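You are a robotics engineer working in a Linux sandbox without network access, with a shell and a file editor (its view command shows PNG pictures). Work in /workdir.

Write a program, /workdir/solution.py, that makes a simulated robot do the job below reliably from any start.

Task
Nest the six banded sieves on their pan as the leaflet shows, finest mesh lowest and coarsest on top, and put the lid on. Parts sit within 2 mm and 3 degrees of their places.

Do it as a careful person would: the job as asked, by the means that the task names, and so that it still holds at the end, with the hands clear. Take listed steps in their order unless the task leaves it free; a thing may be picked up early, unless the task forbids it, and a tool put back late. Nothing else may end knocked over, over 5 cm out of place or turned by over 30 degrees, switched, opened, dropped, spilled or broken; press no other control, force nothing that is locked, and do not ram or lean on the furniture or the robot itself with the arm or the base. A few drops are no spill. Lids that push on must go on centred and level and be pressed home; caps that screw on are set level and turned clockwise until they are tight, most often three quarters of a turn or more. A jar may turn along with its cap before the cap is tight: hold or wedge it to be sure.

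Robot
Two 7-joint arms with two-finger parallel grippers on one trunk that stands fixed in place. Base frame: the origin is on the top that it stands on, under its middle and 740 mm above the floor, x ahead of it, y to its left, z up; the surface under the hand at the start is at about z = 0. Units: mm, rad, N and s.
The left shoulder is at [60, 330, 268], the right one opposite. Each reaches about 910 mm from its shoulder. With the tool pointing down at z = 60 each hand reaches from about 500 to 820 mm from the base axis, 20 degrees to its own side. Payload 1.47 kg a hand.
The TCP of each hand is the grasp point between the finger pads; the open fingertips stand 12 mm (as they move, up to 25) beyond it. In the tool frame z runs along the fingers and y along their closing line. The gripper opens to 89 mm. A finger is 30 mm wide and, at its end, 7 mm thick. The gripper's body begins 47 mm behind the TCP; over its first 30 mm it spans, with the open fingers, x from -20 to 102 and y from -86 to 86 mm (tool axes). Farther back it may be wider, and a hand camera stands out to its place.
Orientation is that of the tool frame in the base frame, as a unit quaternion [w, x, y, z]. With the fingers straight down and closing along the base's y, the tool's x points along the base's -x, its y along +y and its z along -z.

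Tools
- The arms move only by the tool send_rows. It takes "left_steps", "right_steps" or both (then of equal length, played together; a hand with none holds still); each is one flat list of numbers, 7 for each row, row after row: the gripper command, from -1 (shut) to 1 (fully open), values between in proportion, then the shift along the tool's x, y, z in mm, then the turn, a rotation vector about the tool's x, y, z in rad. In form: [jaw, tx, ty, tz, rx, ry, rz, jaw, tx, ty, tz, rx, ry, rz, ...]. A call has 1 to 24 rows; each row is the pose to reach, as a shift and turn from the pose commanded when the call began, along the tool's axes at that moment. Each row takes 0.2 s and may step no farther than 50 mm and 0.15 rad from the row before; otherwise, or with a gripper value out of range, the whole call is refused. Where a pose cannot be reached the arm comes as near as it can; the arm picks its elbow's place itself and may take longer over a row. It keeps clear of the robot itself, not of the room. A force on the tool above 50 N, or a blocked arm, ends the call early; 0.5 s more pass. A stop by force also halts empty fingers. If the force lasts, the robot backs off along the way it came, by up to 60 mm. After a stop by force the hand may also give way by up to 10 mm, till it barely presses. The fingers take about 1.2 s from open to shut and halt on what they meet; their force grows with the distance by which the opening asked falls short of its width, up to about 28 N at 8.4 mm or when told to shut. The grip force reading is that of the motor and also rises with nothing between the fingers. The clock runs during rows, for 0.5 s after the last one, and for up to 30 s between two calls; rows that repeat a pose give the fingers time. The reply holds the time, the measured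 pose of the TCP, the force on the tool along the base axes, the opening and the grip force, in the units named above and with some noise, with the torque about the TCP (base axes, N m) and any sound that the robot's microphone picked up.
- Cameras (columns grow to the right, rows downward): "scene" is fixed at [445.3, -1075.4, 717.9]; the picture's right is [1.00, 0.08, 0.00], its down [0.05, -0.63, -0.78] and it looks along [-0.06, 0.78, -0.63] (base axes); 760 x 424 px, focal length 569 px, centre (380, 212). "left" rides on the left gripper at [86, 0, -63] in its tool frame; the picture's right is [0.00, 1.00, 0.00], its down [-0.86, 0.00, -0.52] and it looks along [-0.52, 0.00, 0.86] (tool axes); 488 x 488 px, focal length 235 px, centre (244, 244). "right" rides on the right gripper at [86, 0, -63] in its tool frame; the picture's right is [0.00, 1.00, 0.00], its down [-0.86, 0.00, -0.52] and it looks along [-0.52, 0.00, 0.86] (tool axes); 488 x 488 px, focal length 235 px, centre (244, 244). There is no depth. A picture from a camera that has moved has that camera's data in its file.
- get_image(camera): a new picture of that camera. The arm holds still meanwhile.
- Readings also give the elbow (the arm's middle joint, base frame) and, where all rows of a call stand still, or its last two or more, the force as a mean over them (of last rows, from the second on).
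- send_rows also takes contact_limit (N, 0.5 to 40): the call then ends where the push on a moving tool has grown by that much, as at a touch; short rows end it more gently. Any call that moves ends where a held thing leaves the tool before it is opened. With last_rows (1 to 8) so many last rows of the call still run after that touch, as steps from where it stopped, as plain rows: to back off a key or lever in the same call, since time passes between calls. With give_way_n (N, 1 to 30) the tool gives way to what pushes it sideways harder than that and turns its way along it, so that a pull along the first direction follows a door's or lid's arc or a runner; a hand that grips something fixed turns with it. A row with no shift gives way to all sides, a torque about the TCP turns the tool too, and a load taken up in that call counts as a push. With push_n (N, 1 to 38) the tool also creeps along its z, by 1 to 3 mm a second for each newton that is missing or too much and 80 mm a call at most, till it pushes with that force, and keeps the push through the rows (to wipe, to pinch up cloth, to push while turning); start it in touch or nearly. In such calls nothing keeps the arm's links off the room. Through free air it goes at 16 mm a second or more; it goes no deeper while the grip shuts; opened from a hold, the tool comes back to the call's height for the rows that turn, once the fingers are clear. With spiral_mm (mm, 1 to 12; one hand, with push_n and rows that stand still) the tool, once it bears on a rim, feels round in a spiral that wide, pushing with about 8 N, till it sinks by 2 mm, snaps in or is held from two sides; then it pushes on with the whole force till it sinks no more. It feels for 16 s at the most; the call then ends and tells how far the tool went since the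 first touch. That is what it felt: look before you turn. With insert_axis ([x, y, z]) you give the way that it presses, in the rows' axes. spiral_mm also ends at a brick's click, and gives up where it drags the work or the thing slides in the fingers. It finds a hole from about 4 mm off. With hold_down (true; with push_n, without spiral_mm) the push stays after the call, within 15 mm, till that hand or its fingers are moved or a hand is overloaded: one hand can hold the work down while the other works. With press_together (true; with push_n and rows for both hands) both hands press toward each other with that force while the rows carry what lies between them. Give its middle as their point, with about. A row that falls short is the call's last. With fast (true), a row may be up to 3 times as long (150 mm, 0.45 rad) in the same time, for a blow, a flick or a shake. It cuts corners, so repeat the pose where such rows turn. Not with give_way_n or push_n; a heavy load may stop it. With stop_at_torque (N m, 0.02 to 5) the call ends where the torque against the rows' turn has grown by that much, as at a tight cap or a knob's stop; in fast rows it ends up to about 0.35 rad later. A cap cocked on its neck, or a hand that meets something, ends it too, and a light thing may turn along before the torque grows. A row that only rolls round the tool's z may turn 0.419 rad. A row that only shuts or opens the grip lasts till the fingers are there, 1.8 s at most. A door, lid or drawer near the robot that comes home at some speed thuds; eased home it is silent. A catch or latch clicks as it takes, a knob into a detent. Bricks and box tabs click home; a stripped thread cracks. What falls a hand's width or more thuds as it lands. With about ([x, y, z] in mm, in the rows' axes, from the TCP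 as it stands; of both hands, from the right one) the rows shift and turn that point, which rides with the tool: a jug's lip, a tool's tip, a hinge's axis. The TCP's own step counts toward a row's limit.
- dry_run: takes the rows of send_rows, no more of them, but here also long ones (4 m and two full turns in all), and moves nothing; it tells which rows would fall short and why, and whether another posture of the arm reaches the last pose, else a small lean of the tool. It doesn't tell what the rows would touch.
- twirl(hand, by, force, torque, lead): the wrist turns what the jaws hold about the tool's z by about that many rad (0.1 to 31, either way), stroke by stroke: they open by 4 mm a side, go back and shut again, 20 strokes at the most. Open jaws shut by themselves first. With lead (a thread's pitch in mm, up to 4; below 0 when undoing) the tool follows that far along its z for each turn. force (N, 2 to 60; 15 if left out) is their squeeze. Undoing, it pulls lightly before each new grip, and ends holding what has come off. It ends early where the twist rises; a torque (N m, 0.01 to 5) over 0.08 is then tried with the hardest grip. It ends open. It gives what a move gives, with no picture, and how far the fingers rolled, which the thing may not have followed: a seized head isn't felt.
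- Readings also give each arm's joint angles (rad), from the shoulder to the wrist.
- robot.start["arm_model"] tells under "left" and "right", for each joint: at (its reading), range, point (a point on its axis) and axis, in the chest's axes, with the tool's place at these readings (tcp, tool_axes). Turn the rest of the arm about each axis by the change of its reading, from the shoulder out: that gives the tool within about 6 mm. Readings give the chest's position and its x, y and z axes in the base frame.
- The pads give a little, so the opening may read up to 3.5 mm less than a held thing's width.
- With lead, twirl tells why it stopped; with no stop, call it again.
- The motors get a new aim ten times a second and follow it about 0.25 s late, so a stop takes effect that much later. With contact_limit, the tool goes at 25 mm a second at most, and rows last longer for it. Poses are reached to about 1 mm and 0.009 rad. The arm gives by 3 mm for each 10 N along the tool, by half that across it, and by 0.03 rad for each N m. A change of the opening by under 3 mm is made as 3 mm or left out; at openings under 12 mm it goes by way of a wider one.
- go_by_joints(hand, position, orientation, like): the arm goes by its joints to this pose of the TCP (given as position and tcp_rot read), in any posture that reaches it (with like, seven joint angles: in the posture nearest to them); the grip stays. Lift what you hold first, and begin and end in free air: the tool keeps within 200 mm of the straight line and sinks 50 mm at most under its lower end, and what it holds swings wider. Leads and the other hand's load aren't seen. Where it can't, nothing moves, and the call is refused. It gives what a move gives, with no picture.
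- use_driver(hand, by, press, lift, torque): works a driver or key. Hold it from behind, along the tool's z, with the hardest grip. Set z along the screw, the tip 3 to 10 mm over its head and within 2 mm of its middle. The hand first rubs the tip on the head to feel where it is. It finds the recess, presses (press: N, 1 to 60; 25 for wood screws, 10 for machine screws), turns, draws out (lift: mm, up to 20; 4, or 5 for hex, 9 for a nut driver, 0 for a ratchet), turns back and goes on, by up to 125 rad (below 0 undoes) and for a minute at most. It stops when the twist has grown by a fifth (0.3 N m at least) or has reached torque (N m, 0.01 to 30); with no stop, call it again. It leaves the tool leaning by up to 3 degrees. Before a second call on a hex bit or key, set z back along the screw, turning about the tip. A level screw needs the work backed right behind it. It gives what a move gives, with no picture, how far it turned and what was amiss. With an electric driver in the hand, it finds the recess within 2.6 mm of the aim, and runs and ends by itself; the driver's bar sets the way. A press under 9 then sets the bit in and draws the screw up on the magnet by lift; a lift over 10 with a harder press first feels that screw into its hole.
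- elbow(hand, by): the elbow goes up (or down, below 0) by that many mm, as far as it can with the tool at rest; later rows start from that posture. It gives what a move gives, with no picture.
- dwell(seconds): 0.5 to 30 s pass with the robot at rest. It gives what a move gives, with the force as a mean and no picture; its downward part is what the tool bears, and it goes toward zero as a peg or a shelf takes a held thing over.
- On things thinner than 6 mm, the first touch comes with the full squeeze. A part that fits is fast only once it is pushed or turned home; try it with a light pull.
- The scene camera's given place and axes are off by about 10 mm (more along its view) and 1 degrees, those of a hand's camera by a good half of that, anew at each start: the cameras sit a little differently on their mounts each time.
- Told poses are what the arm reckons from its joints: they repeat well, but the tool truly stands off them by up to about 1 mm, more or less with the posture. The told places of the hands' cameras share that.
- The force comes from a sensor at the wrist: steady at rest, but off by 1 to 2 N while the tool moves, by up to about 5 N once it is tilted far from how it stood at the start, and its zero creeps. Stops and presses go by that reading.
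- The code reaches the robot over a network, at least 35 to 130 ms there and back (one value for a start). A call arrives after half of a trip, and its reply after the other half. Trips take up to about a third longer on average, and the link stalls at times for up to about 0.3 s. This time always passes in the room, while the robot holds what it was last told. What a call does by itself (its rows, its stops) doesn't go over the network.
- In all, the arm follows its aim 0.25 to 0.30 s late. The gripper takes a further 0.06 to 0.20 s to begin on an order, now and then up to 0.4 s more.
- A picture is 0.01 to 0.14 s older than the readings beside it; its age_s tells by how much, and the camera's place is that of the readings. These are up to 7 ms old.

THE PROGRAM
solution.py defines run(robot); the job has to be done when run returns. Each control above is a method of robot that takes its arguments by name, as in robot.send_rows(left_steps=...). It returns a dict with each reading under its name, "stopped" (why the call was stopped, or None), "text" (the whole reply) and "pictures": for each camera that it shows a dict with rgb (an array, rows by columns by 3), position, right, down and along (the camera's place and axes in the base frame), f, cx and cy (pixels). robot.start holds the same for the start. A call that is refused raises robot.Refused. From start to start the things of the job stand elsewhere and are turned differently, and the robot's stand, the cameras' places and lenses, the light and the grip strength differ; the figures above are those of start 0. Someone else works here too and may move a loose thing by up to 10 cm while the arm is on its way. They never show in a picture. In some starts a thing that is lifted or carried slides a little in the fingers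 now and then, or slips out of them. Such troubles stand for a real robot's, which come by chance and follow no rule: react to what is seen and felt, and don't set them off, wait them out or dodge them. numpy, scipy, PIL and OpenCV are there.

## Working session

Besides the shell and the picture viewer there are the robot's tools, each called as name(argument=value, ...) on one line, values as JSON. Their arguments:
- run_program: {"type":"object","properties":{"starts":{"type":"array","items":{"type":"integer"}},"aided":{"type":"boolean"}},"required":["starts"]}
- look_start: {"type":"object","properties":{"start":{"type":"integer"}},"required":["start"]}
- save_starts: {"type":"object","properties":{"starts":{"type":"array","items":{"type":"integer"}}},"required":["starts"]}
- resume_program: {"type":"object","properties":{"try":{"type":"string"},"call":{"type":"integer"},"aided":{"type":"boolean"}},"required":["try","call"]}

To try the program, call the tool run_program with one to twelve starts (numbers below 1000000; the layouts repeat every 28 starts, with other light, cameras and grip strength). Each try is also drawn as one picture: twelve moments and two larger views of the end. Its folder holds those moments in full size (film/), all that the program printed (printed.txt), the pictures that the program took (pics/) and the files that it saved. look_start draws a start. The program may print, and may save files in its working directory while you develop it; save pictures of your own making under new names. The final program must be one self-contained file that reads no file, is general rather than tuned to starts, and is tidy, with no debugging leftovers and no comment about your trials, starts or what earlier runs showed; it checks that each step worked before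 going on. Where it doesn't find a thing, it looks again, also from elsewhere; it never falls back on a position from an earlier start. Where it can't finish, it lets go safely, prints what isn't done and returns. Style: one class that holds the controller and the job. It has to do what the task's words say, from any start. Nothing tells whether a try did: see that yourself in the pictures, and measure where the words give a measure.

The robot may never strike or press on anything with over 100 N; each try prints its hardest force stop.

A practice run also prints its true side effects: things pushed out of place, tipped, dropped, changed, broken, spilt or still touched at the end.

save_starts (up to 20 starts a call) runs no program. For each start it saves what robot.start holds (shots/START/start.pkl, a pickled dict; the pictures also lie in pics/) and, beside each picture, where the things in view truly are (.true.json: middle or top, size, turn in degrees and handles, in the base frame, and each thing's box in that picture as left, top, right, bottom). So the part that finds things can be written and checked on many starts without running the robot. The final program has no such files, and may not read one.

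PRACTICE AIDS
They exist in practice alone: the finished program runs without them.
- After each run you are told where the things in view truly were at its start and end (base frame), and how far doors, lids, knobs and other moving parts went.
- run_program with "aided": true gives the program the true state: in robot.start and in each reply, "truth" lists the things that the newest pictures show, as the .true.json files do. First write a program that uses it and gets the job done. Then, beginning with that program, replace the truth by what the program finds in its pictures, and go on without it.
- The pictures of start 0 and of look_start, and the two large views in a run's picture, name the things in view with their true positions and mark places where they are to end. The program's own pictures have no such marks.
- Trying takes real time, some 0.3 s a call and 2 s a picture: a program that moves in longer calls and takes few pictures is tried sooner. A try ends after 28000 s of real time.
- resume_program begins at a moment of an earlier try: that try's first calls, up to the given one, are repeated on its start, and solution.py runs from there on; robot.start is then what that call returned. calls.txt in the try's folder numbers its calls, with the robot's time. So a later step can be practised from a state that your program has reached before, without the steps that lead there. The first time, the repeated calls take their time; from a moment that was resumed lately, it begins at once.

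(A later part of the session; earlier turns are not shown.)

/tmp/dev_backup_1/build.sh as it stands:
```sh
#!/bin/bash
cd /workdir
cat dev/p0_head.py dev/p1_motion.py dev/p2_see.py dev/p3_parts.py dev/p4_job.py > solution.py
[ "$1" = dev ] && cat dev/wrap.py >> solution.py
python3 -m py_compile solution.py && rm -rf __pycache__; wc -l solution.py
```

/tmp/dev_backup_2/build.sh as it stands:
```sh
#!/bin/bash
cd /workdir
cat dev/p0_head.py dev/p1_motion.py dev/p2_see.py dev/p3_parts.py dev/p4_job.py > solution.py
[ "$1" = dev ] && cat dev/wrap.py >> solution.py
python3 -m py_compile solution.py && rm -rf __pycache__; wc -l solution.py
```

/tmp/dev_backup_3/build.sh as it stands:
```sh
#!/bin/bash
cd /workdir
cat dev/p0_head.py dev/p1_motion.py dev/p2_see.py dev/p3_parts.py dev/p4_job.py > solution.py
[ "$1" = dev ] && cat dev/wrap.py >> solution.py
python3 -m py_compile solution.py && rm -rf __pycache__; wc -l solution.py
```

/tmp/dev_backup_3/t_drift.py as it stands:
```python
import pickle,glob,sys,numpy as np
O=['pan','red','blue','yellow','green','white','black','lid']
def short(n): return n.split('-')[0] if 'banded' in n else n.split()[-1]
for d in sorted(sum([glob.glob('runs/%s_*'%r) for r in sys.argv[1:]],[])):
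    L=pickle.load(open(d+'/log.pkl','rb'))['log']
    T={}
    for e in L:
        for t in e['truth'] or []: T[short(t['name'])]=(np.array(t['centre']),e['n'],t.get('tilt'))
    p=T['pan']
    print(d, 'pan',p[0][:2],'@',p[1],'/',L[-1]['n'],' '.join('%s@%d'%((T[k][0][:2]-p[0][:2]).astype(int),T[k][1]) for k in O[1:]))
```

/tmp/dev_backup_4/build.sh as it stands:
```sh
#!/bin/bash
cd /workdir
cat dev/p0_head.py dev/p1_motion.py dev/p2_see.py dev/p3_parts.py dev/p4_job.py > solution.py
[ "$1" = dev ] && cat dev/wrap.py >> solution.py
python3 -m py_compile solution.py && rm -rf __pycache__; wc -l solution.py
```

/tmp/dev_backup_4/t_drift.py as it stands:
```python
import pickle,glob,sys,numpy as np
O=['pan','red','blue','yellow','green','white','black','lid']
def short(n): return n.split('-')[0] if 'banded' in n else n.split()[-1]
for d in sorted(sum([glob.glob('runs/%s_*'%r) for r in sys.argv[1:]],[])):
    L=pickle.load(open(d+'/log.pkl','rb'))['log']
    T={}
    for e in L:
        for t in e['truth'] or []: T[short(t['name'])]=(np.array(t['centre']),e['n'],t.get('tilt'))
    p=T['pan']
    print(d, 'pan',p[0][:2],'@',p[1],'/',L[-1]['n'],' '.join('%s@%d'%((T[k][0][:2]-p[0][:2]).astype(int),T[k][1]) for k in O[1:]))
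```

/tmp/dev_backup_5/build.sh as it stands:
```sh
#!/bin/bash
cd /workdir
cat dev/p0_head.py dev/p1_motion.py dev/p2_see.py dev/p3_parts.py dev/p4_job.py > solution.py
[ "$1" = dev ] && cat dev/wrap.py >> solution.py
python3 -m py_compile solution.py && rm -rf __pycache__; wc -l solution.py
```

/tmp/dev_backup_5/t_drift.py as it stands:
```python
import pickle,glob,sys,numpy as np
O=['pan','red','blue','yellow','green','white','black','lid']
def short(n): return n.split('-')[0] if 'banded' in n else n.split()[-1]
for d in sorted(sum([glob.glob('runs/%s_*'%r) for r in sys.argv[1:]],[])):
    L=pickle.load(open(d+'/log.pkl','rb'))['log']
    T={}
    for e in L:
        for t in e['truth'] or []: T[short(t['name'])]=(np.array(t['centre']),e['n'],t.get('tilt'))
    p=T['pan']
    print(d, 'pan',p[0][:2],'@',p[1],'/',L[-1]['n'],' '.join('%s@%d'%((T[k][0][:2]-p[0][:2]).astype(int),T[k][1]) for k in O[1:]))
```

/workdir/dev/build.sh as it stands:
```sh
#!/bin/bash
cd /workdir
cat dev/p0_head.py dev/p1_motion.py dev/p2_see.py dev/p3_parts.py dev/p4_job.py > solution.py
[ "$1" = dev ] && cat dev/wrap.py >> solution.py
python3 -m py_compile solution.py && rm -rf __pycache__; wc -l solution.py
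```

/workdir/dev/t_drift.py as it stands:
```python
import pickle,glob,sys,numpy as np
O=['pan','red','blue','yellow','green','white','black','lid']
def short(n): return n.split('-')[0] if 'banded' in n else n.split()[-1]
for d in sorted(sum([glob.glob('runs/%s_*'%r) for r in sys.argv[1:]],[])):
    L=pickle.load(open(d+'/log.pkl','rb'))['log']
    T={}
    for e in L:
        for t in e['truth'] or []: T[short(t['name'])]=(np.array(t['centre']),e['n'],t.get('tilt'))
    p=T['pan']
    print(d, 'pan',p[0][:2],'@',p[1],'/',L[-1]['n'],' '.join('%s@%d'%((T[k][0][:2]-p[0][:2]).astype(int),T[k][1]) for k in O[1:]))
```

run_program(starts=[700011,280012,420015,112,113,114,115,117,118,121,122,125], aided=true)

```text
start 700011: the program ran to its end; ended at 480 s after 319 calls; force stops 0; side effects: none; picture: runs/017_start700011/film.png
truly, at the start (base frame, mm): red-banded sieve middle [374.0, -126.0, 19.0], turned -169.0 degrees; blue-banded sieve middle [-31.0, -183.0, 19.0], turned 45.0 degrees; yellow-banded sieve middle [485.0, -354.0, 19.0], turned 43.0 degrees; green-banded sieve middle [142.0, 58.0, 19.0], turned 51.0 degrees; white-banded sieve middle [297.0, -535.0, 19.0], turned 11.0 degrees; black-banded sieve middle [143.0, -198.0, 19.0], turned 52.0 degrees; small sieve lid middle [639.0, -422.0, 17.0], turned 17.0 degrees; sieve stack leaflet middle [548.0, -3.0, 133.0], turned -44.0 degrees; small sieve pan middle [301.0, -265.0, 15.0], turned -45.0 degrees
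truly, at the end (base frame, mm): red-banded sieve middle [300.0, -264.0, 41.0], turned -154.0 degrees; blue-banded sieve middle [300.0, -264.0, 71.0], turned -109.0 degrees; yellow-banded sieve middle [300.0, -264.0, 101.0], turned 71.0 degrees; green-banded sieve middle [300.0, -264.0, 131.0], turned -20.0 degrees; white-banded sieve middle [300.0, -264.0, 161.0], turned 69.0 degrees; black-banded sieve middle [300.0, -264.0, 191.0], turned -66.0 degrees; small sieve lid middle [300.0, -264.0, 219.0], turned 35.0 degrees; sealed sample jar middle [311.0, 339.0, 57.0], turned -25.0 degrees; small sieve pan middle [300.0, -264.0, 15.0], turned -43.0 degrees; sealed sample jar middle [219.0, 403.0, 57.0], turned -45.0 degrees
not found: blue. / the black part slipped out of the finge Done: the six sieves are nested on their pan, with the lid o

start 280012: the program ran to its end; ended at 496 s after 311 calls; force stops 0; side effects: none; picture: runs/017_start280012/film.png
truly, at the start (base frame, mm): red-banded sieve middle [434.0, -157.0, 19.0], turned -84.0 degrees; blue-banded sieve middle [338.0, 376.0, 19.0], turned 14.0 degrees; yellow-banded sieve middle [234.0, -95.0, 19.0], turned 84.0 degrees; green-banded sieve middle [439.0, 205.0, 19.0], turned -126.0 degrees; white-banded sieve middle [191.0, -237.0, 19.0], turned 104.0 degrees; black-banded sieve middle [423.0, 8.0, 19.0], turned 29.0 degrees; small sieve lid middle [397.0, -347.0, 17.0], turned -136.0 degrees; sieve stack leaflet middle [633.0, 97.0, 133.0], turned -90.0 degrees; small sieve pan middle [275.0, 50.0, 15.0], turned -90.0 degrees; moisture tin middle [690.0, -430.0, 19.0], turned -90.0 degrees
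truly, at the end (base frame, mm): red-banded sieve middle [273.0, 50.0, 41.0], turned -45.0 degrees; blue-banded sieve middle [273.0, 50.0, 71.0], turned 47.0 degrees; yellow-banded sieve middle [273.0, 50.0, 101.0], turned 91.0 degrees; green-banded sieve middle [273.0, 50.0, 131.0], turned -112.0 degrees; white-banded sieve middle [273.0, 50.0, 161.0], turned 90.0 degrees; black-banded sieve middle [274.0, 50.0, 191.0], turned 44.0 degrees; small sieve lid middle [274.0, 50.0, 219.0], turned -67.0 degrees; small sieve pan middle [273.0, 50.0, 15.0], turned -90.0 degrees
not found: blue. / the red part isn't where it was expecte / the blue part isn't where it was expect / the white part isn't where it was expec / the lid part isn't where it was expecte Done: the six sieves are nested on their pan, with the lid o

start 420015: the program ran to its end; ended at 425 s after 263 calls; force stops 0; side effects: none; picture: runs/017_start420015/film.png
truly, at the start (base frame, mm): red-banded sieve middle [432.0, -64.0, 19.0], turned 18.0 degrees; blue-banded sieve middle [92.0, 180.0, 19.0], turned 23.0 degrees; yellow-banded sieve middle [194.0, -120.0, 19.0], turned -104.0 degrees; green-banded sieve middle [452.0, 353.0, 19.0], turned 20.0 degrees; white-banded sieve middle [236.0, -282.0, 19.0], turned 44.0 degrees; black-banded sieve middle [430.0, 119.0, 19.0], turned 12.0 degrees; small sieve lid middle [406.0, -249.0, 17.0], turned 20.0 degrees; sieve stack leaflet middle [665.0, 48.0, 133.0], turned -89.0 degrees; moisture tin middle [690.0, -430.0, 19.0], turned -90.0 degrees; small sieve pan middle [275.0, 50.0, 15.0], turned -90.0 degrees
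truly, at the end (base frame, mm): red-banded sieve middle [276.0, 49.0, 41.0], turned 2.0 degrees; blue-banded sieve middle [275.0, 49.0, 71.0], turned 115.0 degrees; yellow-banded sieve middle [275.0, 49.0, 101.0], turned -89.0 degrees; green-banded sieve middle [275.0, 50.0, 131.0], turned -44.0 degrees; white-banded sieve middle [275.0, 50.0, 161.0], turned 68.0 degrees; black-banded sieve middle [275.0, 50.0, 191.0], turned 1.0 degrees; small sieve lid middle [275.0, 49.0, 219.0], turned 29.0 degrees; small sieve pan middle [276.0, 49.0, 15.0], turned -89.0 degrees
the blue part isn't where it was expect / the yellow part isn't where it was expe / the white part isn't where it was expec Done: the six sieves are nested on their pan, with the lid o

start 112: the program ran to its end; ended at 438 s after 281 calls; force stops 0; side effects: none; picture: runs/017_start112/film.png
truly, at the start (base frame, mm): red-banded sieve middle [496.0, -139.0, 19.0], turned -85.0 degrees; blue-banded sieve middle [112.0, 80.0, 19.0], turned 132.0 degrees; yellow-banded sieve middle [270.0, -344.0, 19.0], turned 49.0 degrees; green-banded sieve middle [392.0, -9.0, 19.0], turned 32.0 degrees; white-banded sieve middle [392.0, -559.0, 19.0], turned 40.0 degrees; black-banded sieve middle [166.0, -76.0, 19.0], turned -73.0 degrees; small sieve lid middle [678.0, -406.0, 17.0], turned 113.0 degrees; sieve stack leaflet middle [581.0, 65.0, 133.0], turned -43.0 degrees; small sieve pan middle [301.0, -194.0, 15.0], turned -45.0 degrees
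truly, at the end (base frame, mm): red-banded sieve middle [300.0, -196.0, 41.0], turned -89.0 degrees; blue-banded sieve middle [300.0, -196.0, 71.0], turned 69.0 degrees; yellow-banded sieve middle [300.0, -196.0, 101.0], turned 48.0 degrees; green-banded sieve middle [300.0, -196.0, 131.0], turned 4.0 degrees; white-banded sieve middle [300.0, -196.0, 161.0], turned 95.0 degrees; black-banded sieve middle [300.0, -196.0, 191.0], turned -107.0 degrees; small sieve lid middle [300.0, -196.0, 219.0], turned 157.0 degrees; sealed sample jar middle [311.0, 410.0, 57.0], turned -25.0 degrees; sealed sample jar middle [219.0, 474.0, 57.0], turned -45.0 degrees; small sieve pan middle [300.0, -196.0, 15.0], turned -45.0 degrees
the green part isn't where it was expec / the black part isn't where it was expec / the lid part isn't where it was expecte Done: the six sieves are nested on their pan, with the lid o

start 113: the program ran to its end; ended at 405 s after 264 calls; force stops 0; side effects: none; picture: runs/017_start113/film.png
truly, at the start (base frame, mm): red-banded sieve middle [344.0, -417.0, 19.0], turned 69.0 degrees; blue-banded sieve middle [116.0, 133.0, 19.0], turned -174.0 degrees; yellow-banded sieve middle [375.0, -243.0, 19.0], turned 129.0 degrees; green-banded sieve middle [326.0, -37.0, 19.0], turned 96.0 degrees; white-banded sieve middle [172.0, -535.0, 19.0], turned -142.0 degrees; black-banded sieve middle [74.0, -175.0, 19.0], turned -168.0 degrees; small sieve lid middle [358.0, -666.0, 17.0], turned 141.0 degrees; sieve stack leaflet middle [589.0, -161.0, 133.0], turned -96.0 degrees; sealed sample jar middle [660.0, 220.0, 57.0], turned -70.0 degrees; small sieve pan middle [225.0, -200.0, 15.0], turned -90.0 degrees; sealed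 sample jar middle [640.0, 330.0, 57.0], turned -90.0 degrees
truly, at the end (base frame, mm): red-banded sieve middle [224.0, -200.0, 41.0], turned 113.0 degrees; blue-banded sieve middle [224.0, -199.0, 71.0], turned 180.0 degrees; yellow-banded sieve middle [224.0, -199.0, 101.0], turned 134.0 degrees; green-banded sieve middle [224.0, -199.0, 131.0], turned 88.0 degrees; white-banded sieve middle [224.0, -199.0, 161.0], turned -70.0 degrees; black-banded sieve middle [224.0, -199.0, 191.0], turned 65.0 degrees; small sieve lid middle [224.0, -199.0, 219.0], turned -129.0 degrees; small sieve pan middle [224.0, -199.0, 15.0], turned -90.0 degrees
 Done: the six sieves are nested on their pan, with the lid o

start 114: the program ran to its end; ended at 356 s after 237 calls; force stops 0; side effects: none; picture: runs/017_start114/film.png
truly, at the start (base frame, mm): red-banded sieve middle [496.0, -224.0, 19.0], turned 81.0 degrees; blue-banded sieve middle [116.0, -106.0, 19.0], turned -70.0 degrees; yellow-banded sieve middle [323.0, -375.0, 19.0], turned -142.0 degrees; green-banded sieve middle [327.0, -49.0, 19.0], turned -136.0 degrees; white-banded sieve middle [514.0, -523.0, 19.0], turned -121.0 degrees; black-banded sieve middle [207.0, 32.0, 19.0], turned 27.0 degrees; small sieve lid middle [731.0, -296.0, 17.0], turned 68.0 degrees; sieve stack leaflet middle [565.0, 50.0, 133.0], turned -49.0 degrees; small sieve pan middle [301.0, -194.0, 15.0], turned -45.0 degrees
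truly, at the end (base frame, mm): red-banded sieve middle [300.0, -196.0, 41.0], turned 88.0 degrees; blue-banded sieve middle [300.0, -196.0, 71.0], turned -115.0 degrees; yellow-banded sieve middle [300.0, -196.0, 101.0], turned -93.0 degrees; green-banded sieve middle [300.0, -196.0, 131.0], turned -162.0 degrees; white-banded sieve middle [300.0, -196.0, 161.0], turned -72.0 degrees; black-banded sieve middle [300.0, -196.0, 191.0], turned -4.0 degrees; small sieve lid middle [300.0, -195.0, 219.0], turned 98.0 degrees; sealed sample jar middle [311.0, 410.0, 57.0], turned -25.0 degrees; small sieve pan middle [300.0, -196.0, 15.0], turned -46.0 degrees
the yellow part isn't where it was expe Done: the six sieves are nested on their pan, with the lid o

start 115: the program ran to its end; ended at 538 s after 338 calls; force stops 0; side effects: none; picture: runs/017_start115/film.png
truly, at the start (base frame, mm): red-banded sieve middle [402.0, -50.0, 19.0], turned -28.0 degrees; blue-banded sieve middle [-140.0, 190.0, 19.0], turned -132.0 degrees; yellow-banded sieve middle [280.0, -204.0, 19.0], turned 86.0 degrees; green-banded sieve middle [148.0, 214.0, 19.0], turned 62.0 degrees; white-banded sieve middle [334.0, -384.0, 19.0], turned -89.0 degrees; black-banded sieve middle [277.0, 60.0, 19.0], turned 7.0 degrees; small sieve lid middle [560.0, -131.0, 17.0], turned -151.0 degrees; sieve stack leaflet middle [418.0, 204.0, 133.0], turned -44.0 degrees; small sieve pan middle [159.0, -53.0, 15.0], turned -45.0 degrees; moisture tin middle [792.0, -99.0, 19.0], turned -45.0 degrees
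truly, at the end (base frame, mm): red-banded sieve middle [159.0, -54.0, 41.0], turned 0.0 degrees; blue-banded sieve middle [159.0, -54.0, 71.0], turned -68.0 degrees; yellow-banded sieve middle [159.0, -54.0, 101.0], turned 67.0 degrees; green-banded sieve middle [160.0, -54.0, 131.0], turned 67.0 degrees; white-banded sieve middle [159.0, -54.0, 161.0], turned 0.0 degrees; black-banded sieve middle [159.0, -54.0, 191.0], turned 22.0 degrees; small sieve lid middle [159.0, -54.0, 219.0], turned -101.0 degrees; sieve stack leaflet middle [418.0, 204.0, 133.0], turned -44.0 degrees; small sieve pan middle [159.0, -54.0, 15.0], turned -45.0 degrees
the blue part isn't where it was expect / the yellow part isn't where it was expe / the white part isn't where it was expec Done: the six sieves are nested on their pan, with the lid o

start 117: the program ran to its end; ended at 418 s after 266 calls; force stops 0; side effects: none; picture: runs/017_start117/film.png
truly, at the start (base frame, mm): red-banded sieve middle [428.0, -296.0, 19.0], turned 101.0 degrees; blue-banded sieve middle [405.0, -28.0, 19.0], turned -173.0 degrees; yellow-banded sieve middle [290.0, -180.0, 19.0], turned -91.0 degrees; green-banded sieve middle [370.0, 163.0, 19.0], turned -148.0 degrees; white-banded sieve middle [235.0, -361.0, 19.0], turned -91.0 degrees; black-banded sieve middle [214.0, 116.0, 19.0], turned -113.0 degrees; small sieve lid middle [376.0, -449.0, 17.0], turned -118.0 degrees; sieve stack leaflet middle [614.0, 12.0, 133.0], turned -92.0 degrees; small sieve pan middle [275.0, -50.0, 15.0], turned -90.0 degrees; moisture tin middle [690.0, -530.0, 19.0], turned -90.0 degrees
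truly, at the end (base frame, mm): red-banded sieve middle [274.0, -51.0, 41.0], turned 157.0 degrees; blue-banded sieve middle [273.0, -51.0, 71.0], turned -158.0 degrees; yellow-banded sieve middle [273.0, -51.0, 101.0], turned -69.0 degrees; green-banded sieve middle [273.0, -51.0, 131.0], turned -159.0 degrees; white-banded sieve middle [273.0, -51.0, 161.0], turned 0.0 degrees; black-banded sieve middle [273.0, -51.0, 191.0], turned -112.0 degrees; small sieve lid middle [273.0, -51.0, 219.0], turned -55.0 degrees; small sieve pan middle [274.0, -51.0, 15.0], turned -90.0 degrees
the black part isn't where it was expec Done: the six sieves are nested on their pan, with the lid o

start 118: the program ran to its end; ended at 430 s after 277 calls; force stops 0; side effects: none; picture: runs/017_start118/film.png
truly, at the start (base frame, mm): red-banded sieve middle [418.0, -245.0, 19.0], turned -27.0 degrees; blue-banded sieve middle [383.0, 172.0, 19.0], turned -178.0 degrees; yellow-banded sieve middle [117.0, -161.0, 19.0], turned -168.0 degrees; green-banded sieve middle [161.0, 49.0, 19.0], turned 142.0 degrees; white-banded sieve middle [191.0, -447.0, 19.0], turned -41.0 degrees; black-banded sieve middle [404.0, 34.0, 19.0], turned 99.0 degrees; small sieve lid middle [415.0, -505.0, 17.0], turned 123.0 degrees; small sieve pan middle [275.0, -150.0, 15.0], turned -90.0 degrees; sieve stack leaflet middle [634.0, -120.0, 133.0], turned -83.0 degrees; moisture tin middle [690.0, -630.0, 19.0], turned -90.0 degrees
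truly, at the end (base frame, mm): red-banded sieve middle [274.0, -150.0, 41.0], turned 2.0 degrees; blue-banded sieve middle [274.0, -150.0, 71.0], turned -178.0 degrees; yellow-banded sieve middle [274.0, -150.0, 101.0], turned 91.0 degrees; green-banded sieve middle [274.0, -150.0, 131.0], turned 113.0 degrees; white-banded sieve middle [274.0, -150.0, 161.0], turned 89.0 degrees; black-banded sieve middle [274.0, -150.0, 191.0], turned 110.0 degrees; small sieve lid middle [274.0, -150.0, 219.0], turned -160.0 degrees; small sieve pan middle [274.0, -150.0, 15.0], turned -89.0 degrees
 Done: the six sieves are nested on their pan, with the lid o

start 121: the program ran to its end; ended at 527 s after 317 calls; force stops 0; side effects: none; picture: runs/017_start121/film.png
truly, at the start (base frame, mm): red-banded sieve middle [340.0, -35.0, 19.0], turned 52.0 degrees; blue-banded sieve middle [32.0, 168.0, 19.0], turned -36.0 degrees; yellow-banded sieve middle [312.0, -223.0, 19.0], turned -45.0 degrees; green-banded sieve middle [170.0, 42.0, 19.0], turned 165.0 degrees; white-banded sieve middle [286.0, -402.0, 19.0], turned -141.0 degrees; black-banded sieve middle [53.0, -133.0, 19.0], turned -47.0 degrees; small sieve lid middle [463.0, -116.0, 17.0], turned -37.0 degrees; sieve stack leaflet middle [541.0, 111.0, 133.0], turned -44.0 degrees; small sieve pan middle [230.0, -124.0, 15.0], turned -45.0 degrees
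truly, at the end (base frame, mm): red-banded sieve middle [230.0, -123.0, 41.0], turned 67.0 degrees; blue-banded sieve middle [230.0, -122.0, 71.0], turned -22.0 degrees; yellow-banded sieve middle [230.0, -122.0, 101.0], turned -23.0 degrees; green-banded sieve middle [230.0, -123.0, 131.0], turned 134.0 degrees; white-banded sieve middle [229.0, -123.0, 161.0], turned -46.0 degrees; black-banded sieve middle [229.0, -123.0, 191.0], turned 133.0 degrees; small sieve lid middle [230.0, -123.0, 219.0], turned -11.0 degrees; sieve stack leaflet middle [541.0, 111.0, 133.0], turned -44.0 degrees; small sieve pan middle [230.0, -123.0, 15.0], turned -45.0 degrees
the white part isn't where it was expec Done: the six sieves are nested on their pan, with the lid o

start 122: the program ran to its end; ended at 440 s after 278 calls; force stops 0; side effects: none; picture: runs/017_start122/film.png
truly, at the start (base frame, mm): red-banded sieve middle [436.0, -354.0, 19.0], turned 176.0 degrees; blue-banded sieve middle [290.0, 83.0, 19.0], turned 171.0 degrees; yellow-banded sieve middle [291.0, -409.0, 19.0], turned -83.0 degrees; green-banded sieve middle [434.0, -123.0, 19.0], turned -93.0 degrees; white-banded sieve middle [145.0, -574.0, 19.0], turned -179.0 degrees; black-banded sieve middle [275.0, -105.0, 19.0], turned -100.0 degrees; small sieve lid middle [552.0, -563.0, 17.0], turned 54.0 degrees; small sieve pan middle [275.0, -250.0, 15.0], turned -90.0 degrees; sieve stack leaflet middle [620.0, -251.0, 133.0], turned -89.0 degrees
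truly, at the end (base frame, mm): red-banded sieve middle [275.0, -251.0, 41.0], turned -112.0 degrees; blue-banded sieve middle [275.0, -251.0, 71.0], turned 135.0 degrees; yellow-banded sieve middle [275.0, -251.0, 101.0], turned -47.0 degrees; green-banded sieve middle [275.0, -251.0, 131.0], turned -92.0 degrees; white-banded sieve middle [275.0, -252.0, 161.0], turned -92.0 degrees; black-banded sieve middle [275.0, -252.0, 191.0], turned -115.0 degrees; small sieve lid middle [275.0, -252.0, 219.0], turned 96.0 degrees; small sieve pan middle [275.0, -251.0, 15.0], turned -90.0 degrees
 Done: the six sieves are nested on their pan, with the lid o

start 125: the program ran to its end; ended at 414 s after 262 calls; force stops 0; side effects: none; picture: runs/017_start125/film.png
truly, at the start (base frame, mm): red-banded sieve middle [421.0, -382.0, 19.0], turned -25.0 degrees; blue-banded sieve middle [127.0, 3.0, 19.0], turned 170.0 degrees; yellow-banded sieve middle [256.0, -404.0, 19.0], turned -76.0 degrees; green-banded sieve middle [338.0, -4.0, 19.0], turned -165.0 degrees; white-banded sieve middle [209.0, -552.0, 19.0], turned -108.0 degrees; black-banded sieve middle [409.0, -155.0, 19.0], turned 101.0 degrees; small sieve lid middle [534.0, -557.0, 17.0], turned -50.0 degrees; sieve stack leaflet middle [634.0, -150.0, 133.0], turned -95.0 degrees; sealed sample jar middle [710.0, 170.0, 57.0], turned -70.0 degrees; small sieve pan middle [275.0, -250.0, 15.0], turned -90.0 degrees
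truly, at the end (base frame, mm): red-banded sieve middle [274.0, -250.0, 41.0], turned 45.0 degrees; blue-banded sieve middle [274.0, -250.0, 71.0], turned 112.0 degrees; yellow-banded sieve middle [274.0, -250.0, 101.0], turned -23.0 degrees; green-banded sieve middle [274.0, -250.0, 131.0], turned -180.0 degrees; white-banded sieve middle [274.0, -250.0, 161.0], turned -22.0 degrees; black-banded sieve middle [274.0, -251.0, 191.0], turned 91.0 degrees; small sieve lid middle [274.0, -250.0, 219.0], turned -3.0 degrees; small sieve pan middle [274.0, -250.0, 15.0], turned -90.0 degrees
the yellow part isn't where it was expe Done: the six sieves are nested on their pan, with the lid o
```

```bash
cd /workdir; for d in runs/017_*; do echo $d seatings $(grep -c "^RESULT" $d/log.txt) $(grep "^RESULT" $d/log.txt | awk '{printf "%s ", $2}') tracebacks $(grep -c Traceback $d/log.txt); done; python3 dev/t_drift.py 017; grep -n -B14 -A22 "slipped out" runs/017_start700011/log.txt | cut -c1-210
```

```text
runs/017_start112 seatings 9 red blue yellow green white white white black lid tracebacks 0
runs/017_start113 seatings 8 red blue blue yellow green white black lid tracebacks 0
runs/017_start114 seatings 7 red blue yellow green white black lid tracebacks 0
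runs/017_start115 seatings 9 red blue blue blue yellow green white black lid tracebacks 0
runs/017_start117 seatings 8 red blue yellow green white white black lid tracebacks 0
runs/017_start118 seatings 9 red blue yellow green white white white black lid tracebacks 0
runs/017_start121 seatings 10 red blue yellow green green white black black black lid tracebacks 0
runs/017_start122 seatings 9 red blue yellow green white black black black lid tracebacks 0
runs/017_start125 seatings 8 red blue yellow yellow green white black lid tracebacks 0
runs/017_start280012 seatings 9 red red blue yellow green white black black lid tracebacks 0
runs/017_start420015 seatings 8 red red blue yellow green white black lid tracebacks 0
runs/017_start700011 seatings 9 red blue blue yellow green white white black lid tracebacks 0
runs/017_start112 pan [ 300. -196.] @ 280 / 280 [0 0]@280 [0 0]@280 [0 0]@280 [0 0]@280 [0 0]@280 [0 0]@280 [0 0]@280
runs/017_start113 pan [ 224. -199.] @ 263 / 263 [ 0 -1]@263 [0 0]@263 [0 0]@263 [0 0]@263 [0 0]@263 [0 0]@263 [0 0]@263
runs/017_start114 pan [ 300. -196.] @ 236 / 236 [0 0]@236 [0 0]@236 [0 0]@236 [0 0]@236 [0 0]@236 [0 0]@236 [0 1]@236
runs/017_start115 pan [159. -54.] @ 337 / 337 [0 0]@337 [0 0]@337 [0 0]@337 [1 0]@337 [0 0]@337 [0 0]@337 [0 0]@337
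runs/017_start117 pan [274. -51.] @ 265 / 265 [0 0]@265 [-1  0]@265 [-1  0]@265 [-1  0]@265 [-1  0]@265 [-1  0]@265 [-1  0]@265
runs/017_start118 pan [ 274. -150.] @ 276 / 276 [0 0]@276 [0 0]@276 [0 0]@276 [0 0]@276 [0 0]@276 [0 0]@276 [0 0]@276
runs/017_start121 pan [ 230. -123.] @ 316 / 316 [0 0]@316 [0 1]@316 [0 1]@316 [0 0]@316 [-1  0]@316 [-1  0]@316 [0 0]@316
runs/017_start122 pan [ 275. -251.] @ 277 / 277 [0 0]@277 [0 0]@277 [0 0]@277 [0 0]@277 [ 0 -1]@277 [ 0 -1]@277 [ 0 -1]@277
runs/017_start125 pan [ 274. -250.] @ 261 / 261 [0 0]@261 [0 0]@261 [0 0]@261 [0 0]@261 [0 0]@261 [ 0 -1]@261 [0 0]@261
runs/017_start280012 pan [273.  50.] @ 310 / 310 [0 0]@310 [0 0]@310 [0 0]@310 [0 0]@310 [0 0]@310 [1 0]@310 [1 0]@310
runs/017_start420015 pan [276.  49.] @ 262 / 262 [0 0]@262 [-1  0]@262 [-1  0]@262 [-1  1]@262 [-1  1]@262 [-1  1]@262 [-1  0]@262
runs/017_start700011 pan [ 300. -264.] @ 318 / 318 [0 0]@318 [0 0]@318 [0 0]@318 [0 0]@318 [0 0]@318 [0 0]@318 [0 0]@318
365-    note white c[ 300.6  -263.39  180.06] tilt[-0.2  -0.61] seen 0.89 found 0.98 TRUE [301.0, -264.0, 162.0] tilt 1 err [-0.34  0.81 -0.94]
366-RESULT white 5 True miss [0.24 0.54 0.23] abs 0.06 tilt [-0.2  -0.61] (162.0, -2.0)
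367-PLAN black ('right', array([  0., -50.,   2.]), np.float64(5.9), np.float64(1.4), 70) 0.2s
368- #245 t376.5 go_b r p[137.4, -125.9, 221.4] q[0.002, 0.621, 0.784, 0.001] F[0.6, 0.0, 0.1] o24.0 J[ 1.17 -0.95  0.04  2.78  0.03  1.31 -0.62] JERR 0.02  
369- #246 t378.1 go_b r p[-11.6, -150.2, 189.8] q[0.0, -0.014, 1.0, 0.0] F[0.6, 0.5, -0.3] o24.0 J[ 1.93 -1.08  0.02  2.92  0.02  1.3  -1.24] JERR 0.02  
370- #247 t379.9 go_b r p[168.9, -157.7, 110.2] q[-0.003, 0.258, 0.966, 0.002] F[0.2, 0.0, 0.2] o24.0 J[ 1.88 -1.37 -0.99  3.   -0.96  1.44 -0.86] JERR 0.07  
371- #248 look right
372-    note black c[ 142.87 -198.1    37.77] tilt[0.01 0.06] seen 0.90 found 0.93 TRUE [143.0, -198.0, 19.0] tilt 0 err [-0.13 -0.12 -0.23]
373- #249 t381.2 send r p[168.0, -154.6, 73.0] q[0.004, 0.258, 0.966, -0.003] F[0.7, -0.1, 0.0] o24.0 J[ 1.9  -1.26 -1.15  3.04 -1.13  1.32 -0.82]  
374- #250 look right
375-    note black c[ 142.91 -198.45   37.73] tilt[-0.02  0.22] seen 0.81 found 0.95 TRUE [143.0, -198.0, 19.0] tilt 0 err [-0.09 -0.52 -0.27]
376- #251 t383.8 send r p[167.7, -154.9, 39.8] q[-0.001, 0.257, 0.966, -0.002] F[0.2, 0.2, 0.0] o24.0 J[ 1.92 -1.18 -1.33  3.05 -1.29  1.2  -0.79]  
377- #252 t385.4 send r p[167.8, -154.9, 39.7] q[-0.001, 0.257, 0.966, -0.001] F[0.4, -0.1, 0.1] o4.8 J[ 1.92 -1.18 -1.33  3.05 -1.3   1.2  -0.8 ]  
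378- #253 t386.7 send r p[167.2, -154.7, 104.3] q[-0.001, 0.257, 0.966, 0.0] F[0.8, 0.2, 0.4] o0.0 J[ 1.9  -1.34 -1.01  3.   -0.98  1.41 -0.84] stopped in row 5 (right hand): the held thing left the tool; 
379:Trouble: the black part slipped out of the fingers.
380- #254 t388.1 send r p[167.1, -154.9, 104.2] q[-0.001, 0.257, 0.966, -0.001] F[0.3, -0.3, 0.0] o24.0 J[ 1.9  -1.33 -1.01  3.   -0.98  1.41 -0.84]  
381- #255 look right
382-    note black c[ 145.15 -197.8    38.  ] tilt[0. 0.] seen 0.00 found 0.00 TRUE [145.0, -197.0, 19.0] tilt 0 err [ 0.15 -0.8   0.  ]
383-PLAN black ('right', array([  0., -50.,   2.]), np.float64(5.8), np.float64(1.4), 70) 0.2s
384- #256 t389.5 go_b r p[170.2, -154.5, 110.2] q[-0.001, 0.257, 0.966, -0.001] F[0.7, -0.5, -0.1] o24.0 J[ 1.9  -1.34 -0.99  2.99 -0.96  1.43 -0.85] JERR 0.07  
385- #257 look right
386-    note black c[ 145.22 -197.8    37.82] tilt[-0.12  0.1 ] seen 0.89 found 0.93 TRUE [145.0, -197.0, 19.0] tilt 0 err [ 0.26 -0.83 -0.18]
387- #258 t390.8 send r p[169.8, -154.2, 73.8] q[0.003, 0.257, 0.966, 0.0] F[0.4, 0.3, -0.2] o24.0 J[ 1.89 -1.27 -1.15  3.04 -1.13  1.31 -0.83]  
388- #259 look right
389-    note black c[ 145.03 -197.84   37.74] tilt[-0.08  0.15] seen 0.81 found 0.92 TRUE [145.0, -197.0, 19.0] tilt 0 err [ 0.06 -0.89 -0.26]
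390- #260 t393.4 send r p[170.1, -154.2, 39.6] q[0.003, 0.257, 0.966, 0.0] F[0.6, 0.0, -0.2] o24.0 J[ 1.92 -1.18 -1.33  3.05 -1.31  1.2  -0.79]  
391- #261 t395.0 send r p[170.2, -154.3, 39.4] q[-0.001, 0.257, 0.966, -0.002] F[0.6, -0.3, 0.1] o4.8 J[ 1.92 -1.18 -1.34  3.05 -1.3   1.2  -0.8 ]  
392- #262 t396.7 send r p[169.4, -154.4, 110.2] q[-0.001, 0.257, 0.966, -0.001] F[0.4, -0.1, -1.5] o4.8 J[ 1.9  -1.34 -0.99  2.99 -0.96  1.42 -0.85]  
393- #263 t398.2 go_b r p[212.8, -197.1, 189.9] q[0.011, 0.587, 0.809, 0.006] F[0.6, -0.2, -1.6] o4.8 J[ 1.28 -1.16 -0.46  2.89 -0.45  1.38 -0.71] JERR 0.04  
394- #264 t399.5 go_b r p[208.9, -187.8, 233.5] q[0.001, 0.808, 0.589, 0.002] F[0.1, 0.0, -1.6] o4.8 J[ 0.75 -1.02  0.01  2.77  0.01  1.38 -0.51] JERR 0.01  
395- #265 t401.0 go_b r p[325.7, -306.7, 262.3] q[0.001, 0.966, 0.258, -0.001] F[-0.1, -0.1, -1.4] o4.8 J[ 0.09 -0.74 -0.    2.57 -0.    1.32 -0.43] JERR 0.01  
396- #266 t402.1 dwel r p[325.4, -306.5, 261.9] q[0.0, 0.966, 0.259, 0.0] F[0.5, -0.1, -1.6] o4.8 J[ 0.09 -0.74 -0.    2.57 -0.    1.32 -0.43]  
397- #267 look right
398-    held black c[ 300.17 -264.    259.27] tilt[-0.16  0.01] seen 0.00 found 0.00 TRUE [301.0, -264.0, 240.0] tilt 0 err [-0.78 -0.01  0.27]
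399-      in tool [ -0.59 -49.42   2.63] [-0.14 -0.09]
400-    note white c[ 299.75 -264.09  180.1 ] tilt[-0.21 -0.6 ] seen 0.41 found 0.93 TRUE [301.0, -264.0, 162.0] tilt 1 err [-1.18  0.11 -0.9 ]
401- #268 t403.6 send r p[324.9, -306.9, 245.0] q[0.0, 0.966, 0.259, 0.0] F[0.5, 0.2, -1.4] o4.8 J[ 0.09 -0.74 -0.01  2.62 -0.    1.27 -0.43]  
```

View /workdir/runs/017_start700011/film.png

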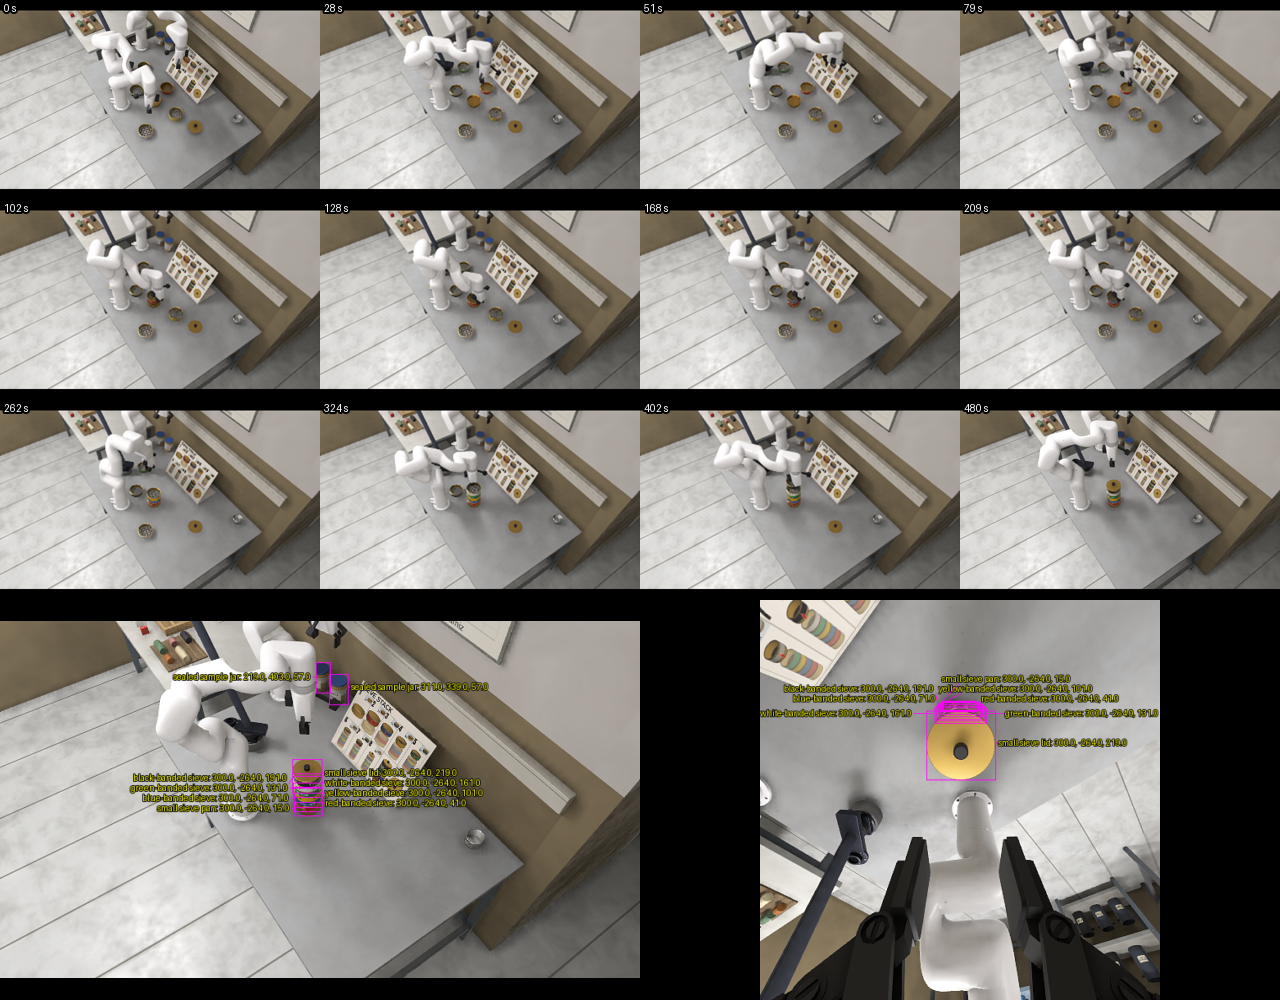

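```bash
cd /workdir; dev/build.sh; cp solution.py dev/final_v2.py; diff dev/final_v1.py solution.py; awk 'length>110' solution.py | wc -l; grep -n "print(\|open(\|truth" solution.py; ls runs | sed 's/.*start//' | sort -n | uniq | tr '\n' ' '
```

```text
1263 solution.py
25c25
< FLUSH, LID_FLUSH = 0.75, 1.5  # a part that shows higher over its seat than this is seated again
---
> FLUSH = (0.7, 0.8, 1.0)  # how much too high a rim may show after each seating, or it is seated again
1027a1028,1031
>     def excess(self, part):
>         """How far the highest point of a part's rim stands over its height in the finished stack."""
>         return part.centre[2] + RADIUS * np.hypot(*part.normal[:2]) - self.rim_height(part.name)
> 
1099c1103
<         for _ in range(2):
---
>         for flush in FLUSH:
1101c1105,1106
<             if self.sits(part, LID_FLUSH if name == "lid" else FLUSH) or not self.sits(part, SKIRT / 2):
---
>             doubt = flush if name == "lid" else 0.0  # the lid's outline is less sharp than a rim
>             if self.excess(part) < flush + doubt or not self.sits(part, SKIRT / 2):
0
1244:            print(f"Trouble: {trouble}.")
1257:            print("Done: the six sieves are nested on their pan, with the lid on.")
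1259:            print("Not done. Not seated on the stack: " + ", ".join(ORDER[len(self.stacked):]) + ".")
0 1 2 3 4 5 6 7 9 10 11 12 13 14 15 16 17 18 19 20 21 22 23 24 25 26 27 28 30 32 33 34 35 37 38 39 40 41 56 57 58 59 60 61 62 63 65 66 67 68 69 84 85 86 87 88 89 90 93 94 96 97 112 113 114 115 117 118 121 122 125 28016 56001 140003 280012 420015 560018 700011 840009 980021 
```

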